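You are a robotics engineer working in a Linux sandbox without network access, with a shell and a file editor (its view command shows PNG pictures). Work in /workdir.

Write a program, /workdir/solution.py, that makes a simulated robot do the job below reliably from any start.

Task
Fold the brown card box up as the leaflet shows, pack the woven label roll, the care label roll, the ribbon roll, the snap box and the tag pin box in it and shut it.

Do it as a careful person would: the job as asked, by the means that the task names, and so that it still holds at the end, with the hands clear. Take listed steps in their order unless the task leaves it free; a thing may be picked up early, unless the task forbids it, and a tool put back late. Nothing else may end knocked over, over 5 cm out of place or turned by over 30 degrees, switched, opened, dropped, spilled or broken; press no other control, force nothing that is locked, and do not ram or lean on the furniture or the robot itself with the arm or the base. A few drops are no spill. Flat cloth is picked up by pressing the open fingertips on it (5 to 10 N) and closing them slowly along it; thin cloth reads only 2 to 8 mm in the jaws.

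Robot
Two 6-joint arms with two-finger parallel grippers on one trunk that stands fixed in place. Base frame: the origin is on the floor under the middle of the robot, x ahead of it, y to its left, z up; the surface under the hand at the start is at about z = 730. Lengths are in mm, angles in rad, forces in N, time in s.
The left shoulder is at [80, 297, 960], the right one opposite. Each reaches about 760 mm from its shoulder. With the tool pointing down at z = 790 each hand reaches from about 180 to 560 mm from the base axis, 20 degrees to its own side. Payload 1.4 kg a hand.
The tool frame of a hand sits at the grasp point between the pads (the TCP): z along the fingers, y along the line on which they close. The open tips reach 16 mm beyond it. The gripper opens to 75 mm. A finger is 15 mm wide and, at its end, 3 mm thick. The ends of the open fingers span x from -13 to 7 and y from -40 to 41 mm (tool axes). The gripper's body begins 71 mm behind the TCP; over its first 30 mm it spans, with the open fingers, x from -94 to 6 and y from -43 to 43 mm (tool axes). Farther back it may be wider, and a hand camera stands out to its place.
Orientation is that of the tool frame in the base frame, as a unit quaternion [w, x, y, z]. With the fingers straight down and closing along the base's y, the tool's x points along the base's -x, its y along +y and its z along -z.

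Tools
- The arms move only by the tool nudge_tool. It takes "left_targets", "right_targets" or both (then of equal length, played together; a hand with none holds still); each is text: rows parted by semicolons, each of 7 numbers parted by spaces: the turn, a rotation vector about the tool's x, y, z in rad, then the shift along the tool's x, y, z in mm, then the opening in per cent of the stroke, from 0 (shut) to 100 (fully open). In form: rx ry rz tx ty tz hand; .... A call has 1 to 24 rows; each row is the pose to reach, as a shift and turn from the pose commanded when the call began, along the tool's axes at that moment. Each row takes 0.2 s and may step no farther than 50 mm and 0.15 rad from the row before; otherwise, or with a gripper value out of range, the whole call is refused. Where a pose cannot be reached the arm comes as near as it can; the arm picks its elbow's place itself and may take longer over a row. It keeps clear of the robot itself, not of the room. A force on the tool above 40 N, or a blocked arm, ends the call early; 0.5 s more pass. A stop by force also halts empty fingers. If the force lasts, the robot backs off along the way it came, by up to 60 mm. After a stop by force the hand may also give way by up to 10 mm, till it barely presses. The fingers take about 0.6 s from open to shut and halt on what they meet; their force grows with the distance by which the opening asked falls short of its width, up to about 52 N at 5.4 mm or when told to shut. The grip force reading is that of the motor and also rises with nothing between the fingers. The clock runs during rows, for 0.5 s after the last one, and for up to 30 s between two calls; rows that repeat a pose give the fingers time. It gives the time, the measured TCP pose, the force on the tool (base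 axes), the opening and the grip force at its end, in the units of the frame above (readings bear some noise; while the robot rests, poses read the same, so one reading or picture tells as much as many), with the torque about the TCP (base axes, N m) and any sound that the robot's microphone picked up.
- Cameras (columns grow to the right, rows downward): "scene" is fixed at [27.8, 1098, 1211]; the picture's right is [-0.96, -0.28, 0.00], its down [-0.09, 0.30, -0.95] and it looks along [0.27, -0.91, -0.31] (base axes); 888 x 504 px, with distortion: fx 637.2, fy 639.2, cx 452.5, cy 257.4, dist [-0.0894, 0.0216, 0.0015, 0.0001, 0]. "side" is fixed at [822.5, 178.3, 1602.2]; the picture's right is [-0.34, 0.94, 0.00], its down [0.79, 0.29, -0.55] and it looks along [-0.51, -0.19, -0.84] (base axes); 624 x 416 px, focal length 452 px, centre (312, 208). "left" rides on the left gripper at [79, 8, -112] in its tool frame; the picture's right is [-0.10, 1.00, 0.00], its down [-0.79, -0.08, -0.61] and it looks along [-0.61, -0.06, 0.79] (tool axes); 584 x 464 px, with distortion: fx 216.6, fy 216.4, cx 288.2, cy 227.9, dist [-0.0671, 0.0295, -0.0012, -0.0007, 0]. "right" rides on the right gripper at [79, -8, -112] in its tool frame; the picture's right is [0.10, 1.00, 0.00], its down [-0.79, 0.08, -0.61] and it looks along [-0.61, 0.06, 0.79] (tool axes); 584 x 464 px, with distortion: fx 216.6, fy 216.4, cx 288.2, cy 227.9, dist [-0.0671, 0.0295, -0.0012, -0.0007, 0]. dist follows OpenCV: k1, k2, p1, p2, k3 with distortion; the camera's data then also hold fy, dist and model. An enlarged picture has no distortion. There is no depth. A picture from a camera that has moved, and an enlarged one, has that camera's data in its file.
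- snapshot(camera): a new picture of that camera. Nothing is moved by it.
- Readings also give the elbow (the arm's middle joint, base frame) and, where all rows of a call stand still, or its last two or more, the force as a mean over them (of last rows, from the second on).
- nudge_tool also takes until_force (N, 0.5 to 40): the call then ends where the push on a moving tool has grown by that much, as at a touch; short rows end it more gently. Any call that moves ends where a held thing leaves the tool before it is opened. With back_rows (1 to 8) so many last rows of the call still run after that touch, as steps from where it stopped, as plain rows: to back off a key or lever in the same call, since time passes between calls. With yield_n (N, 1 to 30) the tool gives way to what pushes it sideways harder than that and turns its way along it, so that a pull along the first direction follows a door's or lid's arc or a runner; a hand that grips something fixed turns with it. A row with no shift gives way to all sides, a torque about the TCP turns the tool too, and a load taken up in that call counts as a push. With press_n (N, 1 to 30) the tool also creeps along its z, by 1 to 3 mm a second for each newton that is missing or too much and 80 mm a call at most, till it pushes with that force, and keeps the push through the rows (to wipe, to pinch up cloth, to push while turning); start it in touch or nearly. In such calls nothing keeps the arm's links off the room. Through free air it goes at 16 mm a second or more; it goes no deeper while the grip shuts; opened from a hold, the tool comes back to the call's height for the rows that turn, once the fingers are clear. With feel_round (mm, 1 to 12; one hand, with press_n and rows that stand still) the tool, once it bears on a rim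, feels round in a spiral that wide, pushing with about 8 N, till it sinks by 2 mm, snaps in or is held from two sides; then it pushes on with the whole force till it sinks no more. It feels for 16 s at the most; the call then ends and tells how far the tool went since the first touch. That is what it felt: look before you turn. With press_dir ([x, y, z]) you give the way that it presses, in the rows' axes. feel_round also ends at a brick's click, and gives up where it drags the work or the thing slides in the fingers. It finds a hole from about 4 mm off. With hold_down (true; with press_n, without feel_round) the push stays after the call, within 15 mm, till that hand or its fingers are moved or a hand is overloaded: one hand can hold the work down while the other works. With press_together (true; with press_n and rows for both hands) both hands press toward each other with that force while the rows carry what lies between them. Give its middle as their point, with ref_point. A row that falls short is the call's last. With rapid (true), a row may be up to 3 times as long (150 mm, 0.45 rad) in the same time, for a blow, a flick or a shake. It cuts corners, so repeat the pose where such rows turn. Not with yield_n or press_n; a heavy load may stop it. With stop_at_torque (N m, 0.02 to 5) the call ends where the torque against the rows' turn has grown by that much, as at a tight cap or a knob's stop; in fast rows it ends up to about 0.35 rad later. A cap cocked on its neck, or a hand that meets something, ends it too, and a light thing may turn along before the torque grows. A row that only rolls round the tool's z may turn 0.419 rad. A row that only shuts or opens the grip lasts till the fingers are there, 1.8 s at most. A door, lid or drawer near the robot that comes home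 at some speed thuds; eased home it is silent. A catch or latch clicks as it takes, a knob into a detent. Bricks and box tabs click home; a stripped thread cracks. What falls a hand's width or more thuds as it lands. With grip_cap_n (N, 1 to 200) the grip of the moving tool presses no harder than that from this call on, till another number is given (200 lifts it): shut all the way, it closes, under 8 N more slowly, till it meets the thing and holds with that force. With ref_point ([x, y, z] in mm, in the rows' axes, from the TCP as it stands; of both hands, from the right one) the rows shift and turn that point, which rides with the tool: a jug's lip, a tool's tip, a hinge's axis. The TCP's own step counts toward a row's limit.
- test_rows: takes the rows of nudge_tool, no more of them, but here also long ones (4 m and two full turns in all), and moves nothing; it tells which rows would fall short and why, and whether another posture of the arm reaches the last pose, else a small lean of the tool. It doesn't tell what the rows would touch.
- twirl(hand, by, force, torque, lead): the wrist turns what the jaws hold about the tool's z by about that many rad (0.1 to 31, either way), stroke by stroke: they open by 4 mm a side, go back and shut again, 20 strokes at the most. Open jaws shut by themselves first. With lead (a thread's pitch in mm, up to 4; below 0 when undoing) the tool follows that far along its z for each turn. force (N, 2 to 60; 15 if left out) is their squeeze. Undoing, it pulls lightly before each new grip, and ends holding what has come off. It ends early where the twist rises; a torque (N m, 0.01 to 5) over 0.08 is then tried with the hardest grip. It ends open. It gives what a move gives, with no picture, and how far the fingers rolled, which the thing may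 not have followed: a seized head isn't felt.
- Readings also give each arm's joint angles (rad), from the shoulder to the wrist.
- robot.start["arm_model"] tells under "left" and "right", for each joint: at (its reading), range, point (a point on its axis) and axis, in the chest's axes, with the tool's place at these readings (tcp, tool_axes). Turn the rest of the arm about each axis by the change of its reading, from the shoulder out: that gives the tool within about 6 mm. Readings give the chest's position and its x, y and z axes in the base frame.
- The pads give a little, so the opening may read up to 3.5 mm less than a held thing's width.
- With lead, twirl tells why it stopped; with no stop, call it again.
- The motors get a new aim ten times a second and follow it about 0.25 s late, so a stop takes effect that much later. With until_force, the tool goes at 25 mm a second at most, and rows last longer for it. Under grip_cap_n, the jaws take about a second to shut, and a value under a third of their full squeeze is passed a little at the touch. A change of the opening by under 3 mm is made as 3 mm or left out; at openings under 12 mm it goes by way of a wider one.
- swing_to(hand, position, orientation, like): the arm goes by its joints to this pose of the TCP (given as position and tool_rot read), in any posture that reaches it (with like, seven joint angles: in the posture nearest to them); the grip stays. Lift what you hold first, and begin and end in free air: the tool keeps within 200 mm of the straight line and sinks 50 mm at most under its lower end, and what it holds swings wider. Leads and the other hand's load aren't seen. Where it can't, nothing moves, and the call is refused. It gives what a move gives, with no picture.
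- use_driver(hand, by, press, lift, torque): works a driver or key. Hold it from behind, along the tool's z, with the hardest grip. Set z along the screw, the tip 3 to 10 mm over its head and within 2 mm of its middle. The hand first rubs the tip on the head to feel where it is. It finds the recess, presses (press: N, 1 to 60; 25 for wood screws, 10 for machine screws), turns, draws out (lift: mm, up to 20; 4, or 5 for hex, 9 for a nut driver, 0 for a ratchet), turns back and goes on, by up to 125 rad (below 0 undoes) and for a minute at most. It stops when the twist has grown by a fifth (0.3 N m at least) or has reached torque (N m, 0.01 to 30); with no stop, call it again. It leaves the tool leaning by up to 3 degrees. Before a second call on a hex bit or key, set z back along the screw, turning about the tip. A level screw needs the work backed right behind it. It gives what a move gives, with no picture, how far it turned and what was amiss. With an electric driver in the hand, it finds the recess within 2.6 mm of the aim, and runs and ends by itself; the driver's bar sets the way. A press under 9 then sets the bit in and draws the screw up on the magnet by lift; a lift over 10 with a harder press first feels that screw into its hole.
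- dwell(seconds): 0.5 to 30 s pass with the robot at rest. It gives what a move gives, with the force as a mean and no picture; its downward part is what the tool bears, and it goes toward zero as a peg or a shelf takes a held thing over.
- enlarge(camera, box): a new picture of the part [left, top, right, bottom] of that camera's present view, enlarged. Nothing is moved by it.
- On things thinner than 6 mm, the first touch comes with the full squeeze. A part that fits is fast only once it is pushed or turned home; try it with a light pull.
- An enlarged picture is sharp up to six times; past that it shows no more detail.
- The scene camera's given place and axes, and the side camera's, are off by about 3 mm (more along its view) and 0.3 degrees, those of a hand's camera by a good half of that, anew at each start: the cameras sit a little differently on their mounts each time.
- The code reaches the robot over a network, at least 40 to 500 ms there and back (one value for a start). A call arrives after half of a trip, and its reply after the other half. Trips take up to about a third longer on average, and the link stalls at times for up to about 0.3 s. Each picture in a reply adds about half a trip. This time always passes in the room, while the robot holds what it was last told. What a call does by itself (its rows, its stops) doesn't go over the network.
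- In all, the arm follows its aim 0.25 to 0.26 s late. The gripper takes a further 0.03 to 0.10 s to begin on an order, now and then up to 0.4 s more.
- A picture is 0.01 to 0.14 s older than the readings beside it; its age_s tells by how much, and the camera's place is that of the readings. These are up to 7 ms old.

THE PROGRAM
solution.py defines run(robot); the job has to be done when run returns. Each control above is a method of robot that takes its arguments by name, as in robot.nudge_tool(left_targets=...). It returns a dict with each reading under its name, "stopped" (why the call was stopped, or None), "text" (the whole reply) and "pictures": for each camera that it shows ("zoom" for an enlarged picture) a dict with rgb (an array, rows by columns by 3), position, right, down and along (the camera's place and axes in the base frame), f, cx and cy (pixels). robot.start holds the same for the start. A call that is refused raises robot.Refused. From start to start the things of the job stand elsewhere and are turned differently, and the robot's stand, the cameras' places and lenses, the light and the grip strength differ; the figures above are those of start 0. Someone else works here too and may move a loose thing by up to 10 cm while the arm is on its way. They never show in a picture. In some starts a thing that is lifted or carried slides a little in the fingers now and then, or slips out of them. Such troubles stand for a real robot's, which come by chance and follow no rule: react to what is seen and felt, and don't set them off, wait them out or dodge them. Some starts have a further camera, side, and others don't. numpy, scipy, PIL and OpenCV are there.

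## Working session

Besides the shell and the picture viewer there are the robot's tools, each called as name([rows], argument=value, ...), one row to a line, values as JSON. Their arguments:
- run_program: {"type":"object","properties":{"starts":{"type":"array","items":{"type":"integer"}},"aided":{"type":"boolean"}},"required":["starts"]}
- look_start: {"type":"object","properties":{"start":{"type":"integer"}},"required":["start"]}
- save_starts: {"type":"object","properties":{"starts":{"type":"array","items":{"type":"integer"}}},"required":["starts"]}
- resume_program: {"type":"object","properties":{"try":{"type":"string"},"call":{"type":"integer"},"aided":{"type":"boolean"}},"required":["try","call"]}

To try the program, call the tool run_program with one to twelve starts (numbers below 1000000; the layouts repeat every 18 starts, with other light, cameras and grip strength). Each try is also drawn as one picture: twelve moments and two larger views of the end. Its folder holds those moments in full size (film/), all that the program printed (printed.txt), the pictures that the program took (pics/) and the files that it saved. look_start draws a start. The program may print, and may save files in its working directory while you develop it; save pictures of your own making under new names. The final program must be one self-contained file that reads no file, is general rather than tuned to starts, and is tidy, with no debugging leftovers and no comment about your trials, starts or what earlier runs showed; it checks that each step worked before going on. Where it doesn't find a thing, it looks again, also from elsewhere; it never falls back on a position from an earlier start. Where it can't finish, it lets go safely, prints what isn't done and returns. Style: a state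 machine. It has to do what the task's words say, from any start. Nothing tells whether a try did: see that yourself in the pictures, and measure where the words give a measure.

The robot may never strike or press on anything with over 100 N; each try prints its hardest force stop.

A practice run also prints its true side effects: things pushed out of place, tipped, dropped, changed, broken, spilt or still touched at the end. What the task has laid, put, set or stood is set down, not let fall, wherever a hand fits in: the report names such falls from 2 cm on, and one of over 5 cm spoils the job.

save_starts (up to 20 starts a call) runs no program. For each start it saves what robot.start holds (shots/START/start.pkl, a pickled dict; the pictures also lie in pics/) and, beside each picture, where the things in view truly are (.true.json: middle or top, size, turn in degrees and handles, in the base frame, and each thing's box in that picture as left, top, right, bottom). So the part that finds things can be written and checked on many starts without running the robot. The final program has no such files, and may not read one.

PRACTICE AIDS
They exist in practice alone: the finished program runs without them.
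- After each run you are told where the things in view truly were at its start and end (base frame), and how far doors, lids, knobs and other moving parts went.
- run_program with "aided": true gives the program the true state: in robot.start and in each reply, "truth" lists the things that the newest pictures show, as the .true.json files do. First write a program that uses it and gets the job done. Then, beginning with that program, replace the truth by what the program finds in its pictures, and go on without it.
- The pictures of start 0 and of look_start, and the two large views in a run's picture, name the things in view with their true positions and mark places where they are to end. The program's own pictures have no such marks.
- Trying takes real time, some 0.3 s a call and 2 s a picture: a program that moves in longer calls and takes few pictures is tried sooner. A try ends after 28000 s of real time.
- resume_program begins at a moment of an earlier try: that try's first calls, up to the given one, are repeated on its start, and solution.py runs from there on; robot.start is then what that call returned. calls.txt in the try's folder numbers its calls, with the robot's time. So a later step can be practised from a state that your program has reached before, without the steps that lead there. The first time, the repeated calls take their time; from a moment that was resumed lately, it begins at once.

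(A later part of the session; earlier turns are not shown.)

```bash
cd /workdir && cat src/5_cell.py
```

```text
"§ Placing the arms"
"# An arm is a set of balls (x, y, z, radius in the tool's frame): two fingers, the gripper with its camera, the wrist and the forearm. GUARDS are the radii that keep one arm's command clear of the other's."
FINGER_BALLS=np.array([(0,0,11,5),(-3,1,0,9),(-8,2,-14,12),(-8,4,-32,14),(-30,4,-28,13),(-8,8,-48,17),(-40,8,-48,18),(-72,8,-52,17)],float)
PALM_BALLS=np.array([(x,y,-70,20) for x in(-78,-55,-32,-8) for y in(-24,0,24)]+[(-44,0,z,30) for z in(-100,-120,-140,-166,-185)]+[(88,0,-122,18)]+[(x,0,-122,8) for x in(0,18,36,54,70)],float)
RADII=np.r_[FINGER_BALLS[:,3],FINGER_BALLS[:,3],PALM_BALLS[:,3],[30]*3,[32]*3,25,[32]*9]
GUARDS=RADII+np.r_[[-10]*16,[-5]*3,[-14]*10,-8,2,2,5,-8,[-3]*5,0,0,6,0,3,1,7,[0]*9]
BULK=~np.isin(np.arange(len(RADII)),np.r_[0:5,8:13])
PARKED={hand:solve_arm(hand,tool([290,-MIRROR[hand]*330,960],-UP,[-1,0,0])) for hand in HANDS}
PRESS=22
Option=namedtuple('Option','value slack hand choice balls commanded')
def arm_balls(hand,q,width):
    T,points,axes=arm_chain(hand,q);elbow,cuff,wrist=points[2:5];inward=MIRROR[hand]*axes[4]
    finger=FINGER_BALLS[:,:3]+[0,width/2,0]
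    return np.vstack([apply(T,np.r_[finger,finger*[1,-1,1],PALM_BALLS[:,:3]]),wrist-np.outer([30,45,65],inward),cuff+np.outer([0,-20,20],axes[3]),(cuff+wrist)/2-40*inward,elbow+np.outer(np.linspace(0,0.9,9),cuff-elbow)])
def trunk_gap(balls): return(np.maximum(balls[...,0]-170,balls[...,2]-875)-RADII).min()
def arm_gap(one,other,radii=RADII):
    n=len(radii);distances=cdist(np.reshape(one,(-1,3)),np.reshape(other,(-1,3)))
    return(distances.reshape(-1,n,len(other),n).min((0,2))-radii[:,None]-radii).min()
def joint_path(hand,stations,width):
    rows=[]
    for a,b in zip(stations,stations[1:]):
        distance,angle=apart(forward(hand,a),forward(hand,b))
        n=int(max(np.abs(b-a).max()/0.13,distance/42,angle/0.13))+1
        rows+=[Row(q,np.zeros(6),width) for q in np.linspace(a,b,n+1)[1:]]
    return rows
def pressing(pose,force=PRESS): return Step(pose,0,-force*UP)
class Cell(Rig):
    """The arms with what is known of the work place: the table's bounds, the box and the items."""
    def __init__(self,robot):
        super().__init__(robot)
        self.near_edge=250.0;self.far_bound=800.0;self.right_bound=-560.0;self.left_bound=450.0
        self.items={};self.packed={};self.hold=None;self.variety=0;self.random=np.random.default_rng(0)
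    def places(self):
        """Where the items on the table and those in the box are, in the base frame."""
        return{**self.items,**{name:self.belief.box()@local for name,local in self.packed.items()}}
    def is_over_floor(self,place):
        x,y,_=apply(inverse(self.belief.box()),place[:3,3]);return abs(x)<96 and abs(y)<66
    def forget(self,name): self.items.pop(name,None);self.packed.pop(name,None)
    def note(self,name,place):
        self.forget(name)
        if self.is_over_floor(place): self.packed[name]=inverse(self.belief.box())@place
        else: self.items[name]=place
    def obstacles(self,changes=(),skip=()):
        """Points on the standing card and on the items' tops."""
        points=[self.belief.standing(changes,[name for name in skip if name in PANELS])]
        for name,place in self.places().items():
            if name not in skip:
                rim=item_outline(name);n=1 if ITEMS[name].is_round else 6
                rim=np.linspace(rim,np.roll(rim,-1,0),n,endpoint=False).reshape(-1,3)
                points.append(apply(raised(place,ITEMS[name].height),np.r_[rim,0.6*rim[::2]]))
        return np.vstack(points)
    def room_gap(self,balls):
        """Behind the items stands the leaflet, and to their left lie other low things."""
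        x,y,z=np.moveaxis(balls,-1,0)
        gaps=[self.far_bound-x,y-self.right_bound,np.maximum(self.left_bound-y,z-TABLE-60)]
        return min((np.min(gaps,0)-RADII).min(),trunk_gap(balls)-5)
    def rate(self,hand,steps,obstacles=()):
        """The least slack, in about mm, over some steps, and the arm's balls as they are and as commanded."""
        slack=25;balls=[];commanded=[]
        for step in steps:
            q=self.belief.motor_angles(hand,step.pose);margin=joint_margin(q)
            if margin<0.03: return -99,None,None
            arm=arm_balls(hand,q,step.width);balls.append(arm);commanded.append(arm)
            slack=min(slack,(margin-0.05)*100,(q[2]-0.5)*60,self.room_gap(arm),(arm[:,2]-RADII-TABLE)[BULK].min()-3)
            if step.force is not None:
                give=load_torques(hand,q,step.wrench())/STIFFNESS;commanded[-1]=arm_balls(hand,q+give,step.width)
                slack=min(slack,joint_margin(q+give)*100,trunk_gap(commanded[-1]),(0.27-np.abs(give).max())*300)
            if len(obstacles): slack=min(slack,1.5*(cdist(arm[BULK],obstacles).min(1)-RADII[BULK]).min())
        return slack,np.array(balls),np.array(commanded)
    def options(self,choices,steps_of,cost_of,obstacles,hands=HANDS,alone=0):
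        """Each hand's feasible choices, best first. The other hand is away during the first alone steps."""
        options=[]
        for choice in choices:
            steps=steps_of(choice)
            for hand in hands:
                slack,balls,commanded=self.rate(hand,steps,obstacles)
                if slack>-12:
                    value=slack+min(slack-4,0)-cost_of(choice)-self.variety*self.random.random()
                    options.append(Option(value,slack,hand,choice,balls[alone:],commanded[alone:]))
        return sorted(options,key=lambda option:-option.value)
    def holders(self,spots,obstacles,counter=np.zeros(3),z=HALF_CARD,sides=(-0.25,0,0.25,0.5),cost_of=lambda spot:0):
        """Options for pressing the box down with shut fingers at one of some spots, as (pose, cost)."""
        def steps_of(choice):
            press=pressing(choice[0]);return[press,press.adding(counter),press.up(65)]
        tips=[(apply(self.belief.box(),[*spot,z]),cost_of(spot)) for spot in spots];options=[]
        for hand in HANDS:
            choices=[(leaning(hand,tip,out,MIRROR[hand]*side,roll),cost+8*out+8*abs(side)+abs(roll)) for(tip,cost),out,side,roll in product(tips,(0,0.25,0.5),sides,(-1.3,-0.65,0,0.65,1.3)) if tip[0]>self.near_edge+10]
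            options+=self.options(choices,steps_of,lambda choice:choice[1],obstacles,[hand])
        return sorted(options,key=lambda option:-option.value)
    @staticmethod
    def best(options):
        if not options: raise Trouble('no hand can get there')
        return options[0]
    @staticmethod
    def team(workers,helpers):
        """The best worker and helper that keep clear of each other."""
        best=(-np.inf,)
        for worker in workers[:24]:
            for helper in helpers:
                value=worker.value+0.5*helper.value
                if value<=best[0]: break
                if helper.hand==worker.hand: continue
                gap=min(arm_gap(worker.balls,helper.balls)+4,arm_gap(worker.commanded,helper.commanded,GUARDS))
                value-=0.5*max(0,32-gap)+3*max(0,22-gap)
                if gap>10 and value>best[0]: best=(value,worker,helper,gap)
        if len(best)==1: raise Trouble('the hands cannot get there together')
        return best[1:]
    def route_gap(self,paths,obstacles):
        """The least clearance on the way when the hands play these paths together."""
        n=max(map(len,paths.values()));balls={};gap=np.inf
        for hand in HANDS:
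            path=paths.get(hand,[self.wanted[hand]]);path=path+path[-1:]*(n-len(path))
            balls[hand]=arm=np.array([arm_balls(hand,row.q,row.width) for row in path])
            if hand in paths and n>2:
                way=arm[:-1];gap=min(gap,self.room_gap(way)+7,(way[...,2]-RADII).min()-TABLE-15)
                if len(obstacles): gap=min(gap,(cdist(way.reshape(-1,3),obstacles).min(1).reshape(n-1,-1)-RADII).min())
        return min(gap,*(arm_gap([a],[b])-15 for a,b in zip(*balls.values())))
    def routes(self,hand,goal):
        start=self.wanted[hand].q;end=PARKED[hand] if goal is None else self.belief.motor_angles(hand,goal.pose)
        if joint_margin(end)<0: raise Trouble(f'the {hand} hand cannot reach {goal.pose[:3,3].round()}')
        ways=[[]]
        for height in(840,900,970):
            lifted=[solve_arm(hand,raised(T,max(0,height-T[2,3]))) for T in(forward(hand,start),forward(hand,end))]
            ways.append([q for q in lifted if joint_margin(q)>0])
        ways+=[[PARKED[hand]],ways[-1][:1]+[PARKED[hand]]+ways[-1][1:]]
        width=self.wanted[hand].width if goal is None else goal.width
        return[joint_path(hand,[start,*way,end],width) for way in ways]
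    def travel(self,goals):
        """Take hands through free air to their goal steps; None stands for the parking place."""
        self.realign();obstacles=self.obstacles();routes=[self.routes(hand,goal) for hand,goal in goals.items()];best=(-np.inf,None)
        for paths in sorted(product(*routes),key=lambda paths:max(map(len,paths))):
            for waiting in[None]+list(goals)*(len(goals)>1):
                plan=dict(zip(goals,paths))
                if waiting: plan[waiting]=[self.wanted[waiting]]*(len(plan[OTHER[waiting]])*2//3)+plan[waiting]
                gap=self.route_gap(plan,obstacles)
                if gap>6: return self.play(plan)
                if gap>best[0]: best=(gap,plan)
        self.play(best[1])
    def creep(self,hand,step,**options):
        """Go to a step in free air and make up for the arm's lag. Returns the shift that this took."""
        self.move(hand,[step],hold=1,**options)
        shift=frame(p=np.clip(0.8*(step.pose[:3,3]-self.pose(hand)[:3,3]),-8,8))
        self.move(hand,[step._replace(pose=shift@step.pose)],hold=1,**options)
        return shift
    def let_go(self,hand,height=65):
        """Take a pressing hand's load off, and lift it."""
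        pose=self.aim(hand);self.move(hand,[Step(pose,None,-2*UP),Step(raised(pose,8)),Step(raised(pose,height))])
    def braced(self,hand,steps,hold_down,share=0.7,speed=80,hold=0,**options):
        """Move one hand while the other one holds the box down and meets a share of its level push."""
        path=self.line(hand,steps,speed);q=self.belief.motor_angles(OTHER[hand],hold_down.pose)
        brace=[Row(q,hold_down.adding(-share*row.wrench[:3]*[1,1,0]).wrench(),0) for row in path]
        self.play({hand:path,OTHER[hand]:brace},hold,**options)
    def follow(self,hand,stages,tolerance,most,tries=3,speed=40):
        """Go through stages of steps, correcting the push by how far the hand lags after each stage."""
        extra=np.zeros(3)
        def corrected(step):
            force=step.force+extra;level=force[:2]*min(1,most/max(np.hypot(*force[:2]),1e-6))
            return step._replace(force=np.r_[level,np.clip(force[2],-24,10)])
        for stage in stages:
            goal=stage[-1];is_last=stage is stages[-1]
            for attempt in range(tries if is_last else 2):
                self.move(hand,[corrected(step) for step in(stage[-1:] if attempt else stage)],speed)
                lag=goal.point-self.reached(hand,goal);give=compliance(hand,self.joints(hand),goal.point)
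                extra=corrected(goal).force-goal.force+0.8*np.linalg.solve(give,np.clip(lag,-18,18))
                if np.linalg.norm(lag)<(tolerance if is_last else 9): break
    def withdraw(self):
        """Take all loads off, let go of any card, and draw both hands back and up from where they are."""
        for hand in HANDS:
            self.wanted[hand]=self.wanted[hand]._replace(q=np.clip(self.joints(hand),JOINT_LOW+0.01,JOINT_HIGH-0.01))
        with suppress(Trouble): self.move_both({hand:[Step(self.aim(hand))] for hand in HANDS},hold=1)
        for hand in sorted(HANDS,key=lambda hand:-self.pose(hand)[2,3]):
            here=Step(self.aim(hand));keeps=self.hold and self.hold.hand==hand
            if here.pose[2,3]>TABLE+(80 if keeps else 200): continue
            if not keeps and self.opening(hand)>self.wanted[hand].width+1.5: here=here._replace(width=min(OPEN,self.opening(hand)+16))
            for way in([here.back(30),here.back(30).up(60)],[here.up(70)],[here.back(60)])[int(bool(keeps)):]:
                with suppress(Trouble): self.move(hand,[here]*3+way,60);break
        self.realign()
    def settle_on(self,pictures,turn=0.6,least=0.55):
        """Fit the box in fresh pictures, searching the whole table if it is not where it was."""
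        belief=self.belief;belief.loosen('box',[3,3,0.02]);belief.expect('lift',0,belief.part('lift',belief.prior))
        for name in('back','lid'): belief.loosen(name,1.5*(belief.angle('back')>10))
        if belief.fit(pictures,least=0.7)>=0.7: return True
        before=belief.mean.copy(),belief.cov.copy()
        for guess in(belief.locate(pictures,turn)[0],belief.part('box')):
            belief.expect('box',guess,[12,12,0.07])
            if belief.fit(pictures,(26,18,12,8,5,4,3),least)>=least: return True
        belief.mean,belief.cov=before
        return False
    def look(self,*hands):
        """Check the box's pose with hovering hands' cameras just before they go down."""
        before=self.belief.box();self.play({hand:[self.wanted[hand]] for hand in hands})
        if not self.settle_on([self.snapshot(hand) for hand in hands]): raise Trouble('the box does not look as expected')
        distance,angle=apart(before,self.belief.box())
        if distance>14 or angle>0.08: raise Moved('the box has moved')
    def approach(self,hand,first,hold_down=None,height=60):
        """Hover over a first step and over the spot to hold down, and look. Returns that spot, corrected."""
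        before=self.belief.box();helper=None if hold_down is None else hold_down.up(65)
        self.travel({hand:first.up(height),OTHER[hand]:helper});self.look(hand)
        return hold_down and hold_down._replace(pose=self.belief.box()@inverse(before)@hold_down.pose)
    def descend(self,hand,steps,hold_down,counter=np.zeros(3)):
        """The worker goes to its steps while the helper comes down and presses."""
        down=[hold_down.up(3),hold_down.slack(),hold_down.adding(counter)]
        self.move_both({hand:steps,OTHER[hand]:down},75,hold=1)
    def viewpoint(self,hand,tip,lean):
        """A pose to look from, with the fingers leaning ahead (a tangent) by lean or as much as they must."""
        for ahead in np.arange(lean,1.3,0.1):
            pose=tool(tip,[ahead,0,-1],[-1,0,0]);q=self.belief.motor_angles(hand,pose)
            if joint_margin(q)>0.06 and q[2]>0.5: break
        return Step(pose,0)
    def watch(self,middle,height=300):
        """Pictures by both hands from above a point."""
        height=max(height,self.obstacles()[:,2].max(initial=0)-TABLE+165);goals={}
        for hand in HANDS:
            x,y=np.clip(middle[0],330,450),np.clip(middle[1],-150,150)-MIRROR[hand]*125
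            goals[hand]=self.viewpoint(hand,[x+38,y,TABLE+height-134],-0.1)
        return self.pictures_from(goals)
    def pictures_from(self,goals):
        self.travel(goals);hands=[hand for hand in goals if goals[hand]];self.play({hand:[self.wanted[hand]] for hand in hands})
        return[self.snapshot(hand) for hand in hands]
    def calibrate(self):
        """View the flat blank in several postures, which tells how the joints' readings are off."""
        x,y,_=self.belief.part('box')
        for hand in HANDS:
            m=MIRROR[hand];middle=np.array([np.clip(x,340,420),-m*np.clip(-m*y,0,220),TABLE])
            for shift,out,side,roll in(((0,-60*m,120),0,0,0.7*m),((60,-20*m,85),0.4,0.3*m,0),((0,10*m,80),0.2,-0.3*m,-0.8*m)):
                step=Step(leaning(hand,middle+shift,out,side,-roll),0)
                if self.rate(hand,[step])[0]>0: self.settle_on(self.pictures_from({hand:step,OTHER[hand]:None}))
    def observe(self,*creases):
        """Look at the box from above and measure some creases."""
        belief=self.belief;spot=np.mean([belief.crease(name)[:3,3] for name in creases]+[belief.box()[:3,3]],0)
        if creases:
            frames=panel_frames(belief.angles())
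            spot[0]=min(apply(belief.box()@frames[name],outline_of(name))[:,0].min() for name in creases)+45
        for height in(300,350):
            pictures=self.watch(spot,height)
            if self.measure(pictures,creases): return pictures
        raise Trouble('the box was not recognised')
    def measure(self,pictures,creases):
        belief=self.belief;creases=[name for name in CREASES if name in creases]
        mean,cov=belief.mean.copy(),belief.cov.copy()
        for _ in range(2*bool(creases)):
            self.settle_on(pictures,least=0.35);belief.scan(pictures,creases)
            found=belief.mean;belief.mean,belief.cov=mean.copy(),cov.copy()
            for block in('box',*creases): belief.expect(block,belief.part(block,found),[5,5,0.03] if block=='box' else 1.5)
            if belief.fit(pictures,(13,8,5,4,3),0.85)>=0.85: return True
        return self.settle_on(pictures)
```

```bash
cd /workdir && head -c 29000 src/6_folding.py
```

```text
"§ Folding"
"# A grip says where along a crease a hand works, how it leans along the crease (a tangent), and which of its two possible rolls it has."
Grip=namedtuple('Grip','station lean roll')
"# For a panel that is prised off the table: its depth, the moment that folds it (N mm), and the places along its crease to work at."
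Leaf=namedtuple('Leaf','depth moment stations')
LEAVES={'right side':Leaf(45.2,250,(-25,0,25)),'left side':Leaf(45.2,250,(-25,0,25)),'right wing':Leaf(36.5,195,(0,13,26)),'left wing':Leaf(36.5,195,(0,-13,-26)),'flap':Leaf(36.7,230,(-55,-25,0,25,55))}
LEANS=(-0.3,-0.15,0,0.15,0.3)
def grips(stations,leans=LEANS): return[Grip(*values) for values in product(stations,leans,(1,-1))]
def grip_cost(grip): return 80*grip.lean**2+abs(grip.station)/15
def finger(crease,grip,x,z,force=None,width=0,tilt=0,outer=False):
    """The step that puts one fingertip's inner edge at (x, z) in a crease's frame, pushing with force (x, z).

    The finger is the one nearer to the parent panel's middle, or else the outer one.
    """
    along=unit([tilt,grip.lean,-1]);closing=unit(np.array([1,0,0])-along*along[0])
    edge=np.array([x,grip.station,z+6*abs(grip.lean)]);centre=edge+closing*width/2*(-1 if outer else 1)
    pose=crease@axes_frame(grip.roll*closing,along,centre-16*along)
    force=None if force is None else crease[:3,:3]@[force[0],0,force[1]]
    return Step(pose,width,force,apply(crease,[x,grip.station,z]))
def astride(crease,grip,angle,depth,width,offset=0):
    """The step with the jaws astride a panel that stands at an angle, the TCP at depth from its crease."""
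    c,s=cos_sin(angle);normal=np.array([-s,0,c])
    centre=depth*np.array([c,0,s])+[0,grip.station,0]+offset*normal
    return Step(crease@axes_frame(grip.roll*normal,-unit([c,grip.lean,s]),centre),width)
LAG=np.array([7,7,0.05])
def slide_box(cell,goal):
    """Slide and turn the box towards a pose, with one fingertip pressed on each of its ends."""
    belief=cell.belief;flat=belief.angle('front')<4
    fronts=product((-55,0,55),(-140,) if flat else(-20,15));backs=product((-45,0,45),(165,200))
    ends=[(list(fronts),9 if flat else 6),(list(backs),9 if flat else 12)]
    def way(choice,start,end,n):
        spot,hand,out,side,force=choice;poses=np.linspace(start,end,n)
        return[pressing(leaning(hand,apply(box_frame(pose),[*spot,HALF_CARD]),out,MIRROR[hand]*side),force) for pose in poses]
    def key_steps(choice):
        steps=way(choice,start,end,2);return steps+[steps[0].up(60)]
    start=belief.part('box');change=np.r_[goal[:2]-start[:2],wrap(goal[2]-start[2])];obstacles=belief.standing()
    change+=np.clip(change/3,-LAG,LAG)
    for part in(1,0.6,0.3):
        end=start+part*change;options=[[],[]]
        for found,(spots,force) in zip(options,ends):
            spots=[spot for spot in spots if min(apply(box_frame(pose),[*spot,0])[0] for pose in(start,end))>cell.near_edge+10]
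            for hand in HANDS:
                choices=[c for c in product(spots,[hand],(0,0.25,0.5),(0,0.25),[force]) if cell.rate(hand,key_steps(c)[::2],obstacles)[0]>3]
                found+=cell.options(choices,key_steps,lambda c:abs(c[0][0])/10+(10*c[2]+5*c[3])-abs(c[0][1])/10,(),[hand])
            found.sort(key=lambda option:-option.value)
        if all(found and found[0].slack>5 for found in options): break
    choices={option.hand:option.choice for option in cell.team(*options)[:2]}
    cell.travel({hand:key_steps(choice)[-1] for hand,choice in choices.items()});cell.look(*HANDS)
    start=belief.part('box');n=int(max(np.hypot(*(end-start)[:2])/14,abs(end-start)[2]/0.06))+3
    ways={hand:way(choice,start,end,n) for hand,choice in choices.items()};drag={}
    cell.move_both({hand:[steps[0].up(10),steps[0].slack(),steps[0]] for hand,steps in ways.items()},hold=1)
    for hand,steps in ways.items():
        run=tip_of(steps[-1].pose)-tip_of(steps[0].pose);drag[hand]=0.42*choices[hand][-1]*run/max(np.linalg.norm(run),25)
    cell.move_both({hand:[step.adding(drag[hand]) for step in steps[1:]] for hand,steps in ways.items()},150,hold=1)
    for _ in range(3):
        lags={hand:(tip_of(ways[hand][-1].pose)-tip_of(cell.pose(hand)))[:2] for hand in HANDS}
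        if max(map(np.linalg.norm,lags.values()))<9: break
        for hand in HANDS:
            give=compliance(hand,cell.joints(hand),tip_of(cell.pose(hand)))[:2,:2]
            drag[hand][:2]+=0.8*np.linalg.solve(give,lags[hand])
            drag[hand]*=min(1,0.7*choices[hand][-1]/np.linalg.norm(drag[hand]))
        cell.move_both({hand:[ways[hand][-1].adding(drag[hand])] for hand in HANDS},hold=1)
    release={}
    for hand in HANDS:
        pose=raised(cell.pose(hand),ways[hand][-1].pose[2,3]-cell.pose(hand)[2,3]);press=pressing(pose,choices[hand][-1])
        cell.wanted[hand]=cell.wanted[hand]._replace(q=belief.motor_angles(hand,pose))
        release[hand]=[press,press,press.slack(),press.up(10),press.up(65)]
    cell.move_both(release);belief.expect('box',end-np.clip((end-start)/4,-LAG,LAG),LAG)
def prise(cell,name):
    """Break a flat panel's crease: one finger stands on its parent, the other lifts the panel's edge."""
    belief=cell.belief;crease=belief.crease(name);depth,_,stations=LEAVES[name]
    inset=min(25,66-depth);pinch=14.5 if name in SIDES else 16 if name in WINGS else 20;pivot=11
    def stand(grip,tilt,width,jaws,press=0,share=0,z=HALF_CARD):
        step=finger(crease,grip,-inset,z,(-min(4,pinch/4) if press and not jaws else 0,-press),width,np.tan(np.radians(tilt)))
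        point=apply(crease,[share*width-inset,grip.station+6*np.sign(grip.lean),0])
        return step._replace(width=jaws,point=point)
    def key_steps(grip): return[stand(grip,-2,OPEN,OPEN,PRESS,0.2),stand(grip,12,62,62,PRESS),stand(grip,-2,OPEN,OPEN,z=55)]
    plan=cell.best(cell.options(grips(stations),key_steps,lambda grip:grip_cost(grip)+120*grip.lean**2,cell.obstacles()))
    hand,grip=plan.hand,plan.choice;level=-2.6-cell.variety*cell.random.uniform(0,0.15)
    cell.approach(hand,stand(grip,level,OPEN,OPEN),height=55);crease=belief.crease(name)
    crease=cell.creep(hand,stand(grip,level,OPEN,OPEN,z=10))@crease
    cell.move(hand,[stand(grip,level,OPEN,OPEN),stand(grip,level,OPEN,OPEN,6,0.4)],40,hold=1)
    crease=belief.crease(name);cell.move(hand,[stand(grip,level,OPEN,OPEN,PRESS,0.4)],40,hold=1)
    cell.move(hand,[stand(grip,level,inset+depth,0,PRESS,0.25)],40,hold=4,grip_cap_n=pinch)
    caught=cell.opening(hand);inset=float(np.clip(caught-depth,15,38))
    rock=[stand(grip,tilt,caught-tilt/4,0,PRESS) for tilt in np.linspace(level,pivot,5)[1:]]
    cell.move(hand,rock,60,0.3,hold=3);held=cell.opening(hand)>max(depth+3,caught-10)
    opened=rock[-1]._replace(width=OPEN)
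    away=[opened,opened._replace(force=opened.force/2),stand(grip,pivot,OPEN,OPEN,5),stand(grip,pivot,OPEN,OPEN,z=10),stand(grip,0,OPEN,OPEN,z=60)]
    cell.move(hand,away,90,0.4);belief.expect(name,8*held,5)
    return held
def bend(cell,name,final):
    """Push a prised panel over to an angle, or flat on its parent, while the other hand holds the box."""
    belief=cell.belief;crease=belief.crease(name);depth,moment,stations=LEAVES[name]
    bite=7.5 if name in SIDES else 10;reach=depth-bite;first=max(10,belief.angle(name));width=OPEN if first<40 else 50;flatten=final>150
    def at(grip,x,z,force=None): return finger(crease,grip,x,z,force,width,-0.12,outer=True)
    def arc(grip,angle):
        m=moment*(1 if first<25 else np.clip((angle-first+15)/(0.67*first+25),0.1,1));c,s=cos_sin(angle)
        if angle<90:
            push=m*np.interp(angle,[10,50,78,90],[1.25/depth,0.95/depth,0.8/depth,0.8/reach])
            return at(grip,depth*c+HALF_CARD*s,min(depth*s-min(bite,9),reach),(-push,0.3*m/depth*c))
        push=m/reach*np.interp(angle,[90,120,150],[0.82,0.7,0.3])
        return at(grip,reach*c+HALF_CARD*s,reach*s-HALF_CARD*c,(-push,m/reach*c))
    def angle_at(point):
        x,_,z=apply(inverse(crease),point)
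        return np.degrees(np.arccos(min(1,(x-1.2)/depth)) if x>1.2 else np.arctan2(max(z,1),x)+HALF_CARD/reach)
    def flat(grip,angle=165,force=24,slant=14):
        c,s=cos_sin(slant);return arc(grip,angle).slack().adding(force*(1 if name in SIDES else 0.8)*crease[:3,:3]@[-s,0,-c])
    def key_steps(grip):
        return[at(grip,outside,low,(-7,0)),arc(grip,100),at(grip,10,85),flat(grip) if flatten else arc(grip,final+25)]
    c,s=cos_sin(first);outside,low=max(0,depth*c)+9,-HALF_CARD if first<25 else min(depth*s-bite-2,reach-1)
    moving=[NAMES[i] for i in CARRIED[name]];obstacles=cell.obstacles(skip=moving)
    choices=grips(stations)
    workers=cell.options(choices,key_steps,grip_cost,obstacles)
    if name=='flap': spots={(x,y):(170-y)/2 for x in(-55,-30,0,30,55) for y in(130,150,170)}
    else:
        sideways={-50:0,50:0,**({-85:12,85:12} if name in SIDES else{})}
        spots={tuple(apply(inverse(belief.box())@crease,[-x,y,0])[:2]):cost for x in(95,130,165) for y,cost in sideways.items()}
    helpers=cell.holders(spots,obstacles,0.7*moment/depth*crease[:3,0],cost_of=spots.get)
    worker,helper,_=cell.team(workers,helpers);hand,grip=worker.hand,worker.choice
    hold_down=cell.approach(hand,at(grip,outside,low),pressing(helper.choice[0]));crease=belief.crease(name)
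    touch=at(grip,outside,low,(0,-5*(first<25)));cell.descend(hand,[at(grip,outside,low+8),touch],hold_down)
    if first<25:
        crease=raised(crease,np.clip(cell.reached(hand,touch)[2]-touch.point[2]+0.5,-6,6))
        start=[at(grip,outside-9,low,(-1.25*moment/depth,-1))]*2+[arc(grip,angle) for angle in(15,20,25,30)]
        cell.braced(hand,start,hold_down,speed=30)
    target=min(final,122 if name in SIDES else 145);angle=swing(cell,hand,hold_down,crease,lambda angle:arc(grip,angle),angle_at,max(first,25),target)
    away=[at(grip,0,depth+8 if angle>110 else reach),at(grip,30,depth+5),at(grip,30,85)]
    if flatten and angle>target-15:
        presses=[flat(grip,133,8,40)]*(name in SIDES)+[flat(grip,143,12,27),flat(grip,150,23,21),flat(grip,165,24,13)]
        cell.braced(hand,presses,hold_down,speed=12,hold=5);angle=168
        away=[at(grip,-reach,6),at(grip,-0.6*reach,reach)]+away
    cell.braced(hand,away,hold_down);cell.let_go(OTHER[hand])
    belief.expect(name,max(first,sprung_back(angle)),6)
def sprung_back(angle): return 0.6*(angle-10)
def swing(cell,hand,hold_down,crease,arc,angle_at,angle,final):
    """Swing a panel along an arc, pushing the harder the more it lags. Returns the angle that it reached."""
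    extra=np.zeros(2);goal=angle
    def directions(angle):
        c,s=cos_sin(max(angle,75));return crease[:3,:3]@np.array([[-s,c],[0,0],[c,s]])
    for _ in range(int((final-angle)/20)+7):
        previous,goal=goal,min(final,max(angle+20,goal-5))
        way=np.linspace(max(min(previous,goal),angle),goal,4)[1:]
        cell.braced(hand,[arc(a).adding(directions(a)@extra) for a in way],hold_down,speed=60)
        step=arc(goal);point=cell.reached(hand,step);angle=angle_at(point)
        if angle>final-7: break
        axes=directions((angle+goal)/2);give=axes.T@compliance(hand,cell.joints(hand),point)@axes
        change=np.linalg.solve(give,axes.T@(step.point-point))*[1,0.5*(angle>35)]
        extra=np.clip(extra+change,[-6,-2.5],[6,2.5])
    return angle
"# Points on the shut fingers, from the middle of their tips."
SHUT_FINGERS=np.array([(6-t*(12+0.85*d),y*(1.5+0.14*d),-d) for d in range(0,57,8) for t in(0,0.25,0.5,0.75,1) for y in(1,-1)])
def fold_ear(cell,name,final):
    """Sweep an ear of a standing side inwards with shut fingers, lifting it so that it clears the floor."""
    belief=cell.belief;crease=belief.crease(name);depth=58 if 'front' in name else 52;reach=depth-11
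    sx,sy=(1 if 'right' in name else -1),(-1 if 'front' in name else 1)
    upright=belief.crease(name,{PANELS[name].parent:90});first=belief.angle(name)
    def contact(choice,angle,crease):
        """Rotation and tip of the hand, the ear's normal, how the push would tip the side, and its lever."""
        R=rot_z(choice[1]*np.radians(angle)*sx*sy)@choice[0];c,s=cos_sin(angle)
        outward,normal=crease[:3,:3]@[c,0,s],crease[:3,:3]@[-s,0,c];up=np.sign(crease[2,1])*crease[:3,1]
        points=SHUT_FINGERS@R.T;lever,lead,height=reach+points@outward,points@normal,11+points@up
        touching=(lever<depth+2)&(height<46-np.maximum(0,lever-depth+20)/2)
        front=lead[touching].max();touching&=lead>front-0.7
        tip=crease[:3,3]+reach*outward-12*up-normal*(front+HALF_CARD);tip[2]=max(tip[2],TABLE+11)
        return R,tip,normal,c*(height/np.maximum(lever,5))[touching].max(),lever[touching].min()
    def at(choice,angle,force=0,gap=0):
        R,tip,normal=contact(choice,angle,crease)[:3];lift=np.interp(angle,[-5,25,70,120],[0,1,1,0])*UP
        tip=tip-gap*normal+5*lift
        return Step(frame(R,tip-16*R[:,2]),0,force*(normal+0.8*lift),tip)
    def key_steps(choice):
        start=at(choice,first,gap=9).slack();return[start,at(choice,70).slack(),at(choice,final,2.5),start.up(60)]
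    obstacles=cell.obstacles(skip=[name]);workers=[]
    for hand in HANDS:
        choices=[]
        for out,side,roll,follow in product((-0.15,0,0.2,0.4,0.6,0.8),(-0.4,-0.2,0,0.2,0.4),0.45*np.arange(-4,5),(0,0.4,0.8)):
            choice=(leaning(hand,apply(crease,[25,0,25]),out,side,roll)[:3,:3],follow)
            tipping=max(contact(choice,angle,upright)[3] for angle in(10,30,50))
            lever=tipping<0.8 and min(contact(choice,angle,crease)[4] for angle in(80,110,final))
            if lever>20: choices.append((*choice,4*abs(out)+6*abs(side)+35*tipping+0.3*(reach-lever)))
        workers+=cell.options(choices,key_steps,lambda choice:choice[2],obstacles,[hand])
    spots=[(-40*sx,-35*sy),(0,-35*sy),(-40*sx,0)]
    if sy<0 or belief.angle('front')<5: spots+=[(x*sx,150 if sy<0 else -95) for x in(0,-50)]
    worker,helper,_=cell.team(sorted(workers,key=lambda option:-option.value),cell.holders(spots,cell.obstacles()))
    hand,choice=worker.hand,worker.choice
    hold_down=cell.approach(hand,at(choice,first,gap=9),pressing(helper.choice[0]));crease=belief.crease(name)
    cell.descend(hand,[at(choice,first,gap=9)],hold_down)
    stages=[[at(choice,angle,2) for angle in angles] for angles in(np.linspace(first,100,14),np.linspace(110,final,4))]
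    cell.follow(hand,stages,tolerance=7,most=5,tries=2,speed=50);cell.stay(hand,2)
    cell.move(hand,[at(choice,115,1),at(choice,85),at(choice,55),at(choice,55).up(60)]);cell.let_go(OTHER[hand])
    belief.expect(name,sprung_back(final+5),6);belief.loosen(PANELS[name].parent,4)
def set_panel(cell,name,to,leave):
    """Take a standing panel by its faces, tilt it to one angle and leave it at another."""
    belief=cell.belief;crease=belief.crease(name);first=np.clip(belief.angle(name),75,100);depth=LEAVES[name].depth-19
    def key_steps(grip):
        start=astride(crease,grip,first,depth,34);return[start,astride(crease,grip,to,depth,3),start.up(55)]
    choices=grips(LEAVES[name].stations,(-0.5,-0.25,0,0.25,0.5))
    plan=cell.best(cell.options(choices,key_steps,lambda grip:30*grip.lean**2+abs(grip.station)/10,cell.obstacles(skip=[name])))
    hand,grip=plan.hand,plan.choice
    cell.approach(hand,astride(crease,grip,first,depth,34),height=55);crease=belief.crease(name)
    def at(angle,width,down=0): return astride(crease,grip,angle,depth,width).adding(-down*UP)
    cell.move(hand,[at(first,34)],hold=1)
    cell.move(hand,[at(first,0)]*4+[at(to,0,2)]*3,150,grip_cap_n=20)
    cell.move(hand,[at(leave,0,1)]*2+[at(leave,30)]*3+[at(leave,30).up(60)],100)
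    belief.expect(name,leave-2,3);belief.loosen('box',[6,6,0.03])
def plan_front(cell,key_steps,rows,counter):
    crease=cell.belief.crease('front');obstacles=cell.obstacles(skip=FRONT_WALL)
    workers=cell.options(grips((-15,0,15)),key_steps,grip_cost,obstacles)
    worker,helper,_=cell.team(workers,cell.holders(product((-35,0,35),rows),obstacles,counter*crease[:3,0]))
    return worker.hand,worker.choice,pressing(helper.choice[0])
def lift_front(cell,fully):
    """Push on the edge of the flat front wall: a little way to break its creases, or fully upright."""
    belief=cell.belief;crease=belief.crease('front');span,lift,shove=95.5,4.1,10.5
    def at(grip,x,z,force=None): return finger(crease,grip,x,z,force,60,-0.12,outer=True)
    def chord(grip,angle,push):
        c,s=cos_sin(angle);return at(grip,(span-1)*c,(span-1)*s-HALF_CARD,(-push,(lift*min(1,angle/17)-push*s)/c))
    def arc(grip,angle):
        c,s=cos_sin(angle);return at(grip,(span-1)*c+2*s,0.9*(span-1)*s-4,(-lift*(1.7-0.6*s),0.3*lift*c))
    def key_steps(grip): return[at(grip,span,0,(-7,0)),arc(grip,90) if fully else chord(grip,25,shove),at(grip,span+8,60)]
    hand,grip,hold_down=plan_front(cell,key_steps,(30,45),4)
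    hold_down=cell.approach(hand,at(grip,span+9,0),hold_down);crease=belief.crease('front')
    cell.descend(hand,[at(grip,span+9,8),at(grip,span+9,0,(0,-2))],hold_down)
    cell.braced(hand,[at(grip,span,0,(-5,-2))],hold_down,0.8,30,hold=1)
    if fully:
        cell.move(hand,[arc(grip,angle) for angle in range(6,61,3)],60)
        cell.follow(hand,[[arc(grip,angle) for angle in angles] for angles in((68,76,84),(88,92))],5,14);cell.stay(hand,5)
        cell.move(hand,[arc(grip,75),at(grip,55,72),at(grip,85,70),at(grip,85,125)],100)
    else:
        way=[chord(grip,angle,shove) for angle in[*np.linspace(2,25,13)]+[25]*5]
        cell.move(hand,[at(grip,span,0,(-shove,-1))]*3+way+[chord(grip,25,8)],60)
        cell.move(hand,[chord(grip,17,6),chord(grip,8,3),at(grip,span+12,8),at(grip,span+14,60)])
    cell.let_go(OTHER[hand])
    for name in FRONT_WALL: belief.expect(name,48 if fully and name=='front' else 1,5 if fully else 2)
    for name in SIDES+EARS[:2]: belief.loosen(name,3*fully)
def front_point(angles,depth,offset=0):
    """A point (x, z) at some depth on the inner wall, and that wall's normal."""
    c,s=cos_sin(np.cumsum(angles));normal=np.array([-s[2],c[2]])
    return np.array([45,6.7,depth])@np.c_[c,s]-offset*normal,normal
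def roll_front(cell):
    """Roll the inner wall over the ears, pinch it to the front wall and push its tabs home.

    Returns whether they clicked.
    """
    belief=cell.belief;crease=belief.crease('front');front,top,inner=(belief.angle(name) for name in FRONT_WALL)
    def at(grip,x,z,force=None,width=50,tilt=0): return finger(crease,grip,x,z,force,width,-tilt)
    def on(grip,angles,force,width=50):
        (x,z),normal=front_point(angles,32,2);push=normal if sum(angles)<180 else unit(normal+[0,-1])
        tilt=np.interp(sum(angles),[60,100,130,175,220],[0,0.25,0.25,0,-0.08])
        return at(grip,x+2*max(0,-normal[0]),z,force*push,width,tilt)
    outside=max(front_point((front,top,inner),47,2)[0][0],45*cos_sin(front)[0])+12
    low=front_point((front,top,inner),30)[0][1];bent=max(top+10,15)
    def key_steps(grip):
        return[at(grip,outside,low),on(grip,(91,max(bent,30),8),9.5),on(grip,(91,90,40),14,36),at(grip,outside,low+45)]
    hand,grip,hold_down=plan_front(cell,key_steps,(20,38),3)
    hold_down=cell.approach(hand,at(grip,outside,low),hold_down,45);crease=belief.crease('front')
    cell.descend(hand,[at(grip,outside,low)],hold_down,3*crease[:3,0])
    start,end=np.array([front,top,inner]),np.array([91,bent,inner+6])
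    cell.move(hand,[on(grip,start+t*(end-start),4.8*min(1,0.3+t)) for t in np.linspace(0,1,9)],60)
    cell.move(hand,[on(grip,(91,angle,inner+8),8) for angle in np.linspace(bent,90,7)],40)
    cell.move(hand,[on(grip,(91,92,max(30,inner)),8,42)],30,hold=1,grip_cap_n=25)
    cell.clicks=0
    for width in(32,26,22,18,15,12,9,6):
        cell.move(hand,[at(grip,2.5-width,np.interp(width,[9,18,32],[14,17,24]),(0,-7),width,-0.08)],30,hold=2)
    for push,squeeze in((15,15),(15,11),(18,9),(20,8)):
        if cell.clicks<2: cell.move(hand,[at(grip,-7,14,(0,-push),9,-0.08)._replace(width=6)],hold=3,grip_cap_n=squeeze)
    cell.move(hand,[at(grip,-7,14,None,9,-0.08)._replace(width=6)],hold=1)
    cell.move(hand,[at(grip,-18,14,None,30)]*4+[at(grip,-18,75,None,30)])
    latched=cell.clicks>0
    if latched:
        seat=pressing(at(grip,-3.3,47,None,0).pose,20)
        cell.move(hand,[seat.up(28)],hold=2);cell.move(hand,[seat.up(2),seat.slack()],60,hold=1)
        cell.move(hand,[seat._replace(force=seat.force*part) for part in(0.25,0.5,0.75,1)],hold=3);cell.let_go(hand)
        for name,angle in zip(FRONT_WALL+SIDES+EARS[:2],(89.4,86,93,89.8,89.8,89.6,89.6)): belief.expect(name,angle,0.7)
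    else:
        for name,angle in zip(FRONT_WALL,(50,52,55)): belief.expect(name,angle,8)
    cell.let_go(OTHER[hand])
    return latched
def lift_back(cell):
    """Lift the lid by a wing, so that the back wall's crease takes a set."""
    belief=cell.belief;highest=54
    def at(choice,angle,width=0):
        name,tilt,roll=choice;lid=min(0.55*angle,4);axes=belief.crease('back')[:3,:3]
        centre=apply(belief.crease(name,{'back':angle,'lid':lid}),[0,0,24])
        c,s=cos_sin(tilt+0.36*(angle+lid));pose=axes_frame(roll*axes[:,1],axes@[s,0,-c],centre)
        c,s=cos_sin(angle+lid-15)
        return Step(pose,width,4.2*min(1,angle/12)*axes@[-s,0,c],centre)
    def key_steps(choice): return[at(choice,0,30),at(choice,highest,30),at(choice,0,30).up(50)]
    workers=[]
    for name in WINGS:
        later=belief.standing({'back':highest,'lid':8},[name])
        found=cell.options(product([name],(-15,0,10),(1,-1)),key_steps,lambda choice:abs(choice[1])/5,cell.obstacles(skip=[name]))
        workers+=[option for option in found if cell.rate(option.hand,key_steps(option.choice)[1:2],later)[0]>0]
    helpers=cell.holders(product((-55,-30,0,30,55),(-25,5)),cell.obstacles())
    worker,helper,_=cell.team(sorted(workers,key=lambda option:-option.value),helpers);hand,choice=worker.hand,worker.choice
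    hold_down=cell.approach(hand,at(choice,0,34),pressing(helper.choice[0]),55)
    cell.descend(hand,[at(choice,0,34)],hold_down);cell.move(hand,[at(choice,0)],hold=3,grip_cap_n=18)
    cell.move(hand,[at(choice,angle) for angle in np.linspace(4,highest,15)],hold=2)
    rest=at(choice,sprung_back(highest),34).slack()
    cell.move(hand,[at(choice,0.75*highest),rest._replace(width=0),rest,rest,rest,rest.back(45)]);cell.let_go(OTHER[hand])
    belief.expect('back',27,6);belief.expect('lid',0,3);belief.expect(choice[0],90,3)
def press_lid(cell):
    """Press a lid home whose flap and wings are inside."""
    belief=cell.belief;height=apply(belief.crease('flap'),[-20,0,-HALF_CARD])[2]-TABLE-HALF_CARD
    plan=cell.best(cell.holders(product((-20,0,20),(-40,)),cell.obstacles(),z=height));hand=plan.hand
    over=pressing(plan.choice[0]);cell.approach(hand,over,height=50);home=pressing(raised(over.pose,46.6-height),18)
    cell.move(hand,[over.up(3),home.slack(),home],40,hold=4);cell.let_go(hand)
    for name,angle in(('back',88),('lid',92),('flap',87)): belief.expect(name,angle,2)
def lid_point(back,lid,depth,offset=HALF_CARD):
    """A point (x, z) at some depth on the lid's outside in the back crease's frame, and the lid's normal."""
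    c,s=cos_sin(back+lid);normal=np.array([-s,c])
    return 45.1*np.array(cos_sin(back))+depth*np.array([c,s])-offset*normal,normal
class Lid:
    """The steps with which one hand pushes the lid over and the other one tucks in its flap."""
    def __init__(self,cell):
        self.cell=cell;self.back,self.lid,self.flap=(cell.belief.angle(name) for name in('back','lid','flap'))
        self.bowed=self.lid+0.7*(15+0.67*self.lid)*(self.lid<25)
    def push(self,grip,back,lid,moment,gap=0,more=(0,0)):
        """On the lid's outside; past upright the jaws open, so that the rear finger backs the back wall."""
        crease=self.cell.belief.crease('back')
        if back+lid<75:
            (x,z),normal=lid_point(back,lid,123);force=moment/123*unit(normal*[1,0.5])*(1+0.8*normal[1])
            return finger(crease,grip,x+gap-1,z-27,force,0,-0.35)
        over=np.clip((back+lid-100)/27,0,1);depth=100-30*over;(x,z),normal=lid_point(back,lid,depth)
        force=moment/depth*(normal-[0,0.45*abs(normal[0])*over])*[1-0.4*over,1]+more
        return finger(crease,grip,x+gap+3,z,force,OPEN*over,-0.35-0.23*over)
    def rise(self,grip):
        angles=np.linspace(self.back,90,int((90-self.back)/4)+2);shares=np.minimum(1,(angles-self.back+6)/(0.67*self.back+15))
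        return[self.push(grip,back,self.lid+share*(self.bowed-self.lid),300*share) for back,share in zip(angles,shares)]
    def tuck(self,grip,lid,flap,gap=0):
        c,s=cos_sin(90+lid+flap);normal=np.array([-s,c])
        x,z=lid_point(90,lid,123,0)[0]+24*np.array([c,s])-(HALF_CARD+gap)*normal
        force=7*np.clip((flap-self.flap+8)/(0.67*self.flap+18),0,1)*(gap==0)
        return finger(self.cell.belief.crease('back'),grip,x-3,max(z,49),force*normal,0,0.45)
    def hold_down(self,grip,force=20):
        """On top of the front wall, leaning away from the lid."""
        return finger(self.cell.belief.crease('back'),grip,-129.5,46.5,(0,-force),0,0.55)
    def take_up(self,shutting):
        """Plan both hands, hover, look and come down. Returns the pushing hand and both grips."""
        cell=self.cell;counter=5*cell.belief.crease('back')[:3,0]
        def pushes(grip):
            steps=[self.push(grip,self.back,self.lid,0,12),self.push(grip,90,self.bowed,300)]
            return[self.push(grip,90,88,370,0,(0,-12)),self.push(grip,90,37,370)]*shutting+steps
        def holds(grip):
            steps=[self.tuck(grip,66,self.flap,14),self.tuck(grip,68,105),self.tuck(grip,77,105)]
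            return[self.hold_down(grip).adding(counter)]+steps*shutting
        leans=(-0.3,0,0.3);swept=[cell.obstacles({'back':91,'lid':lid},FRONT_WALL) for lid in((30,50) if shutting else(15,))]
        workers=cell.options(grips((-60,-30,0,30,60),leans),pushes,grip_cost,cell.obstacles(skip=COVER),alone=int(shutting))
        worker,helper,_=cell.team(workers,cell.options(grips((-40,-20,0,20,40),leans),holds,grip_cost,np.vstack(swept)))
        hand,grip,hold=worker.hand,worker.choice,helper.choice
        cell.travel({hand:self.push(grip,self.back,self.lid,0,25).up(70),OTHER[hand]:self.hold_down(hold).up(55)});cell.look(*HANDS)
        cell.descend(hand,[self.push(grip,self.back,self.lid,0,gap) for gap in(20,4)],self.hold_down(hold))
        cell.braced(hand,self.rise(grip),self.hold_down(hold),1.8)
        return hand,grip,hold
    def raise_back(self):
        """Stand the back wall up. It leans out again until the lid holds it."""
        cell=self.cell;hand,grip,hold=self.take_up(False);cell.stay(hand,5)
        clear=self.push(grip,44,8,0,22)
        cell.braced(hand,[self.push(grip,70,8,150),self.push(grip,50,6,0),clear,clear.up(70)],self.hold_down(hold),1.8,100)
        cell.let_go(OTHER[hand]);cell.belief.expect('back',46,4);cell.belief.expect('lid',1,3)
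    def shut(self):
        """Push the lid over, bend its flap in behind the front wall, and press it home."""
        cell=self.cell;belief=cell.belief;hand,grip,hold=self.take_up(True);helper=OTHER[hand]
        for first,last,share,press in((self.bowed,30,1.2,20),(max(34,self.bowed),50,1,15)):
            if first<last:
                way=[self.push(grip,90,lid,345) for lid in np.linspace(first,last,6)]
                cell.braced(hand,way,self.hold_down(hold,press),share,60)
        cell.move(helper,[self.hold_down(hold,2),self.hold_down(hold).up(8),self.tuck(hold,66,self.flap,30)])
        inward=belief.crease('back')[:3,0];ways={hand:-UP,helper:inward};extra=dict.fromkeys(HANDS,0)
        def steer(lids,flaps,tries):
            """Both hands go on together, and each makes up for its lag."""
            for attempt in range(tries):
                steps={hand:[self.push(grip,90,lid,320).adding(-extra[hand]*UP) for lid in lids]}
                if flaps:
                    steps[helper]=[self.tuck(hold,*angles).adding(extra[helper]*inward) for angles in zip(lids,flaps)]
                    steps[hand]=[push.adding(-0.8*(tuck.force@inward)*inward) for push,tuck in zip(*steps.values())]
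                cell.move_both({side:way[-1:] if attempt else way for side,way in steps.items()},50,hold=1)
                lags={side:(way[-1].point-cell.reached(side,way[-1]))@ways[side] for side,way in steps.items()}
                if max(map(abs,lags.values()))<2.5: break
                for side,lag in lags.items(): extra[side]=np.clip(extra[side]+np.clip(0.3*lag,-2.5,2.5),-5,6)
        steer((54,58,62,66),None,3)
        belief.expect('back',90.5,1);belief.expect('lid',66,4)
        cell.settle_on([cell.snapshot(helper)],0.2)
        cell.move(helper,[self.tuck(hold,66,self.flap,gap) for gap in(14,3)],60)
        steer([66]*4,[*np.linspace(self.flap,94,4)],2);steer((67,68),(100,105),3);steer((71,74,77,79),(106,106,105,103),2)
        away=[self.tuck(hold,79,95,8),self.tuck(hold,75,90,20),self.tuck(hold,75,90,40).up(40)]
        pushes=[self.push(grip,90,lid,340,0,(0,-down)) for lid,down in((80,4),(84,8),(91,14))]
        cell.move_both({helper:away,hand:pushes},50,hol
```

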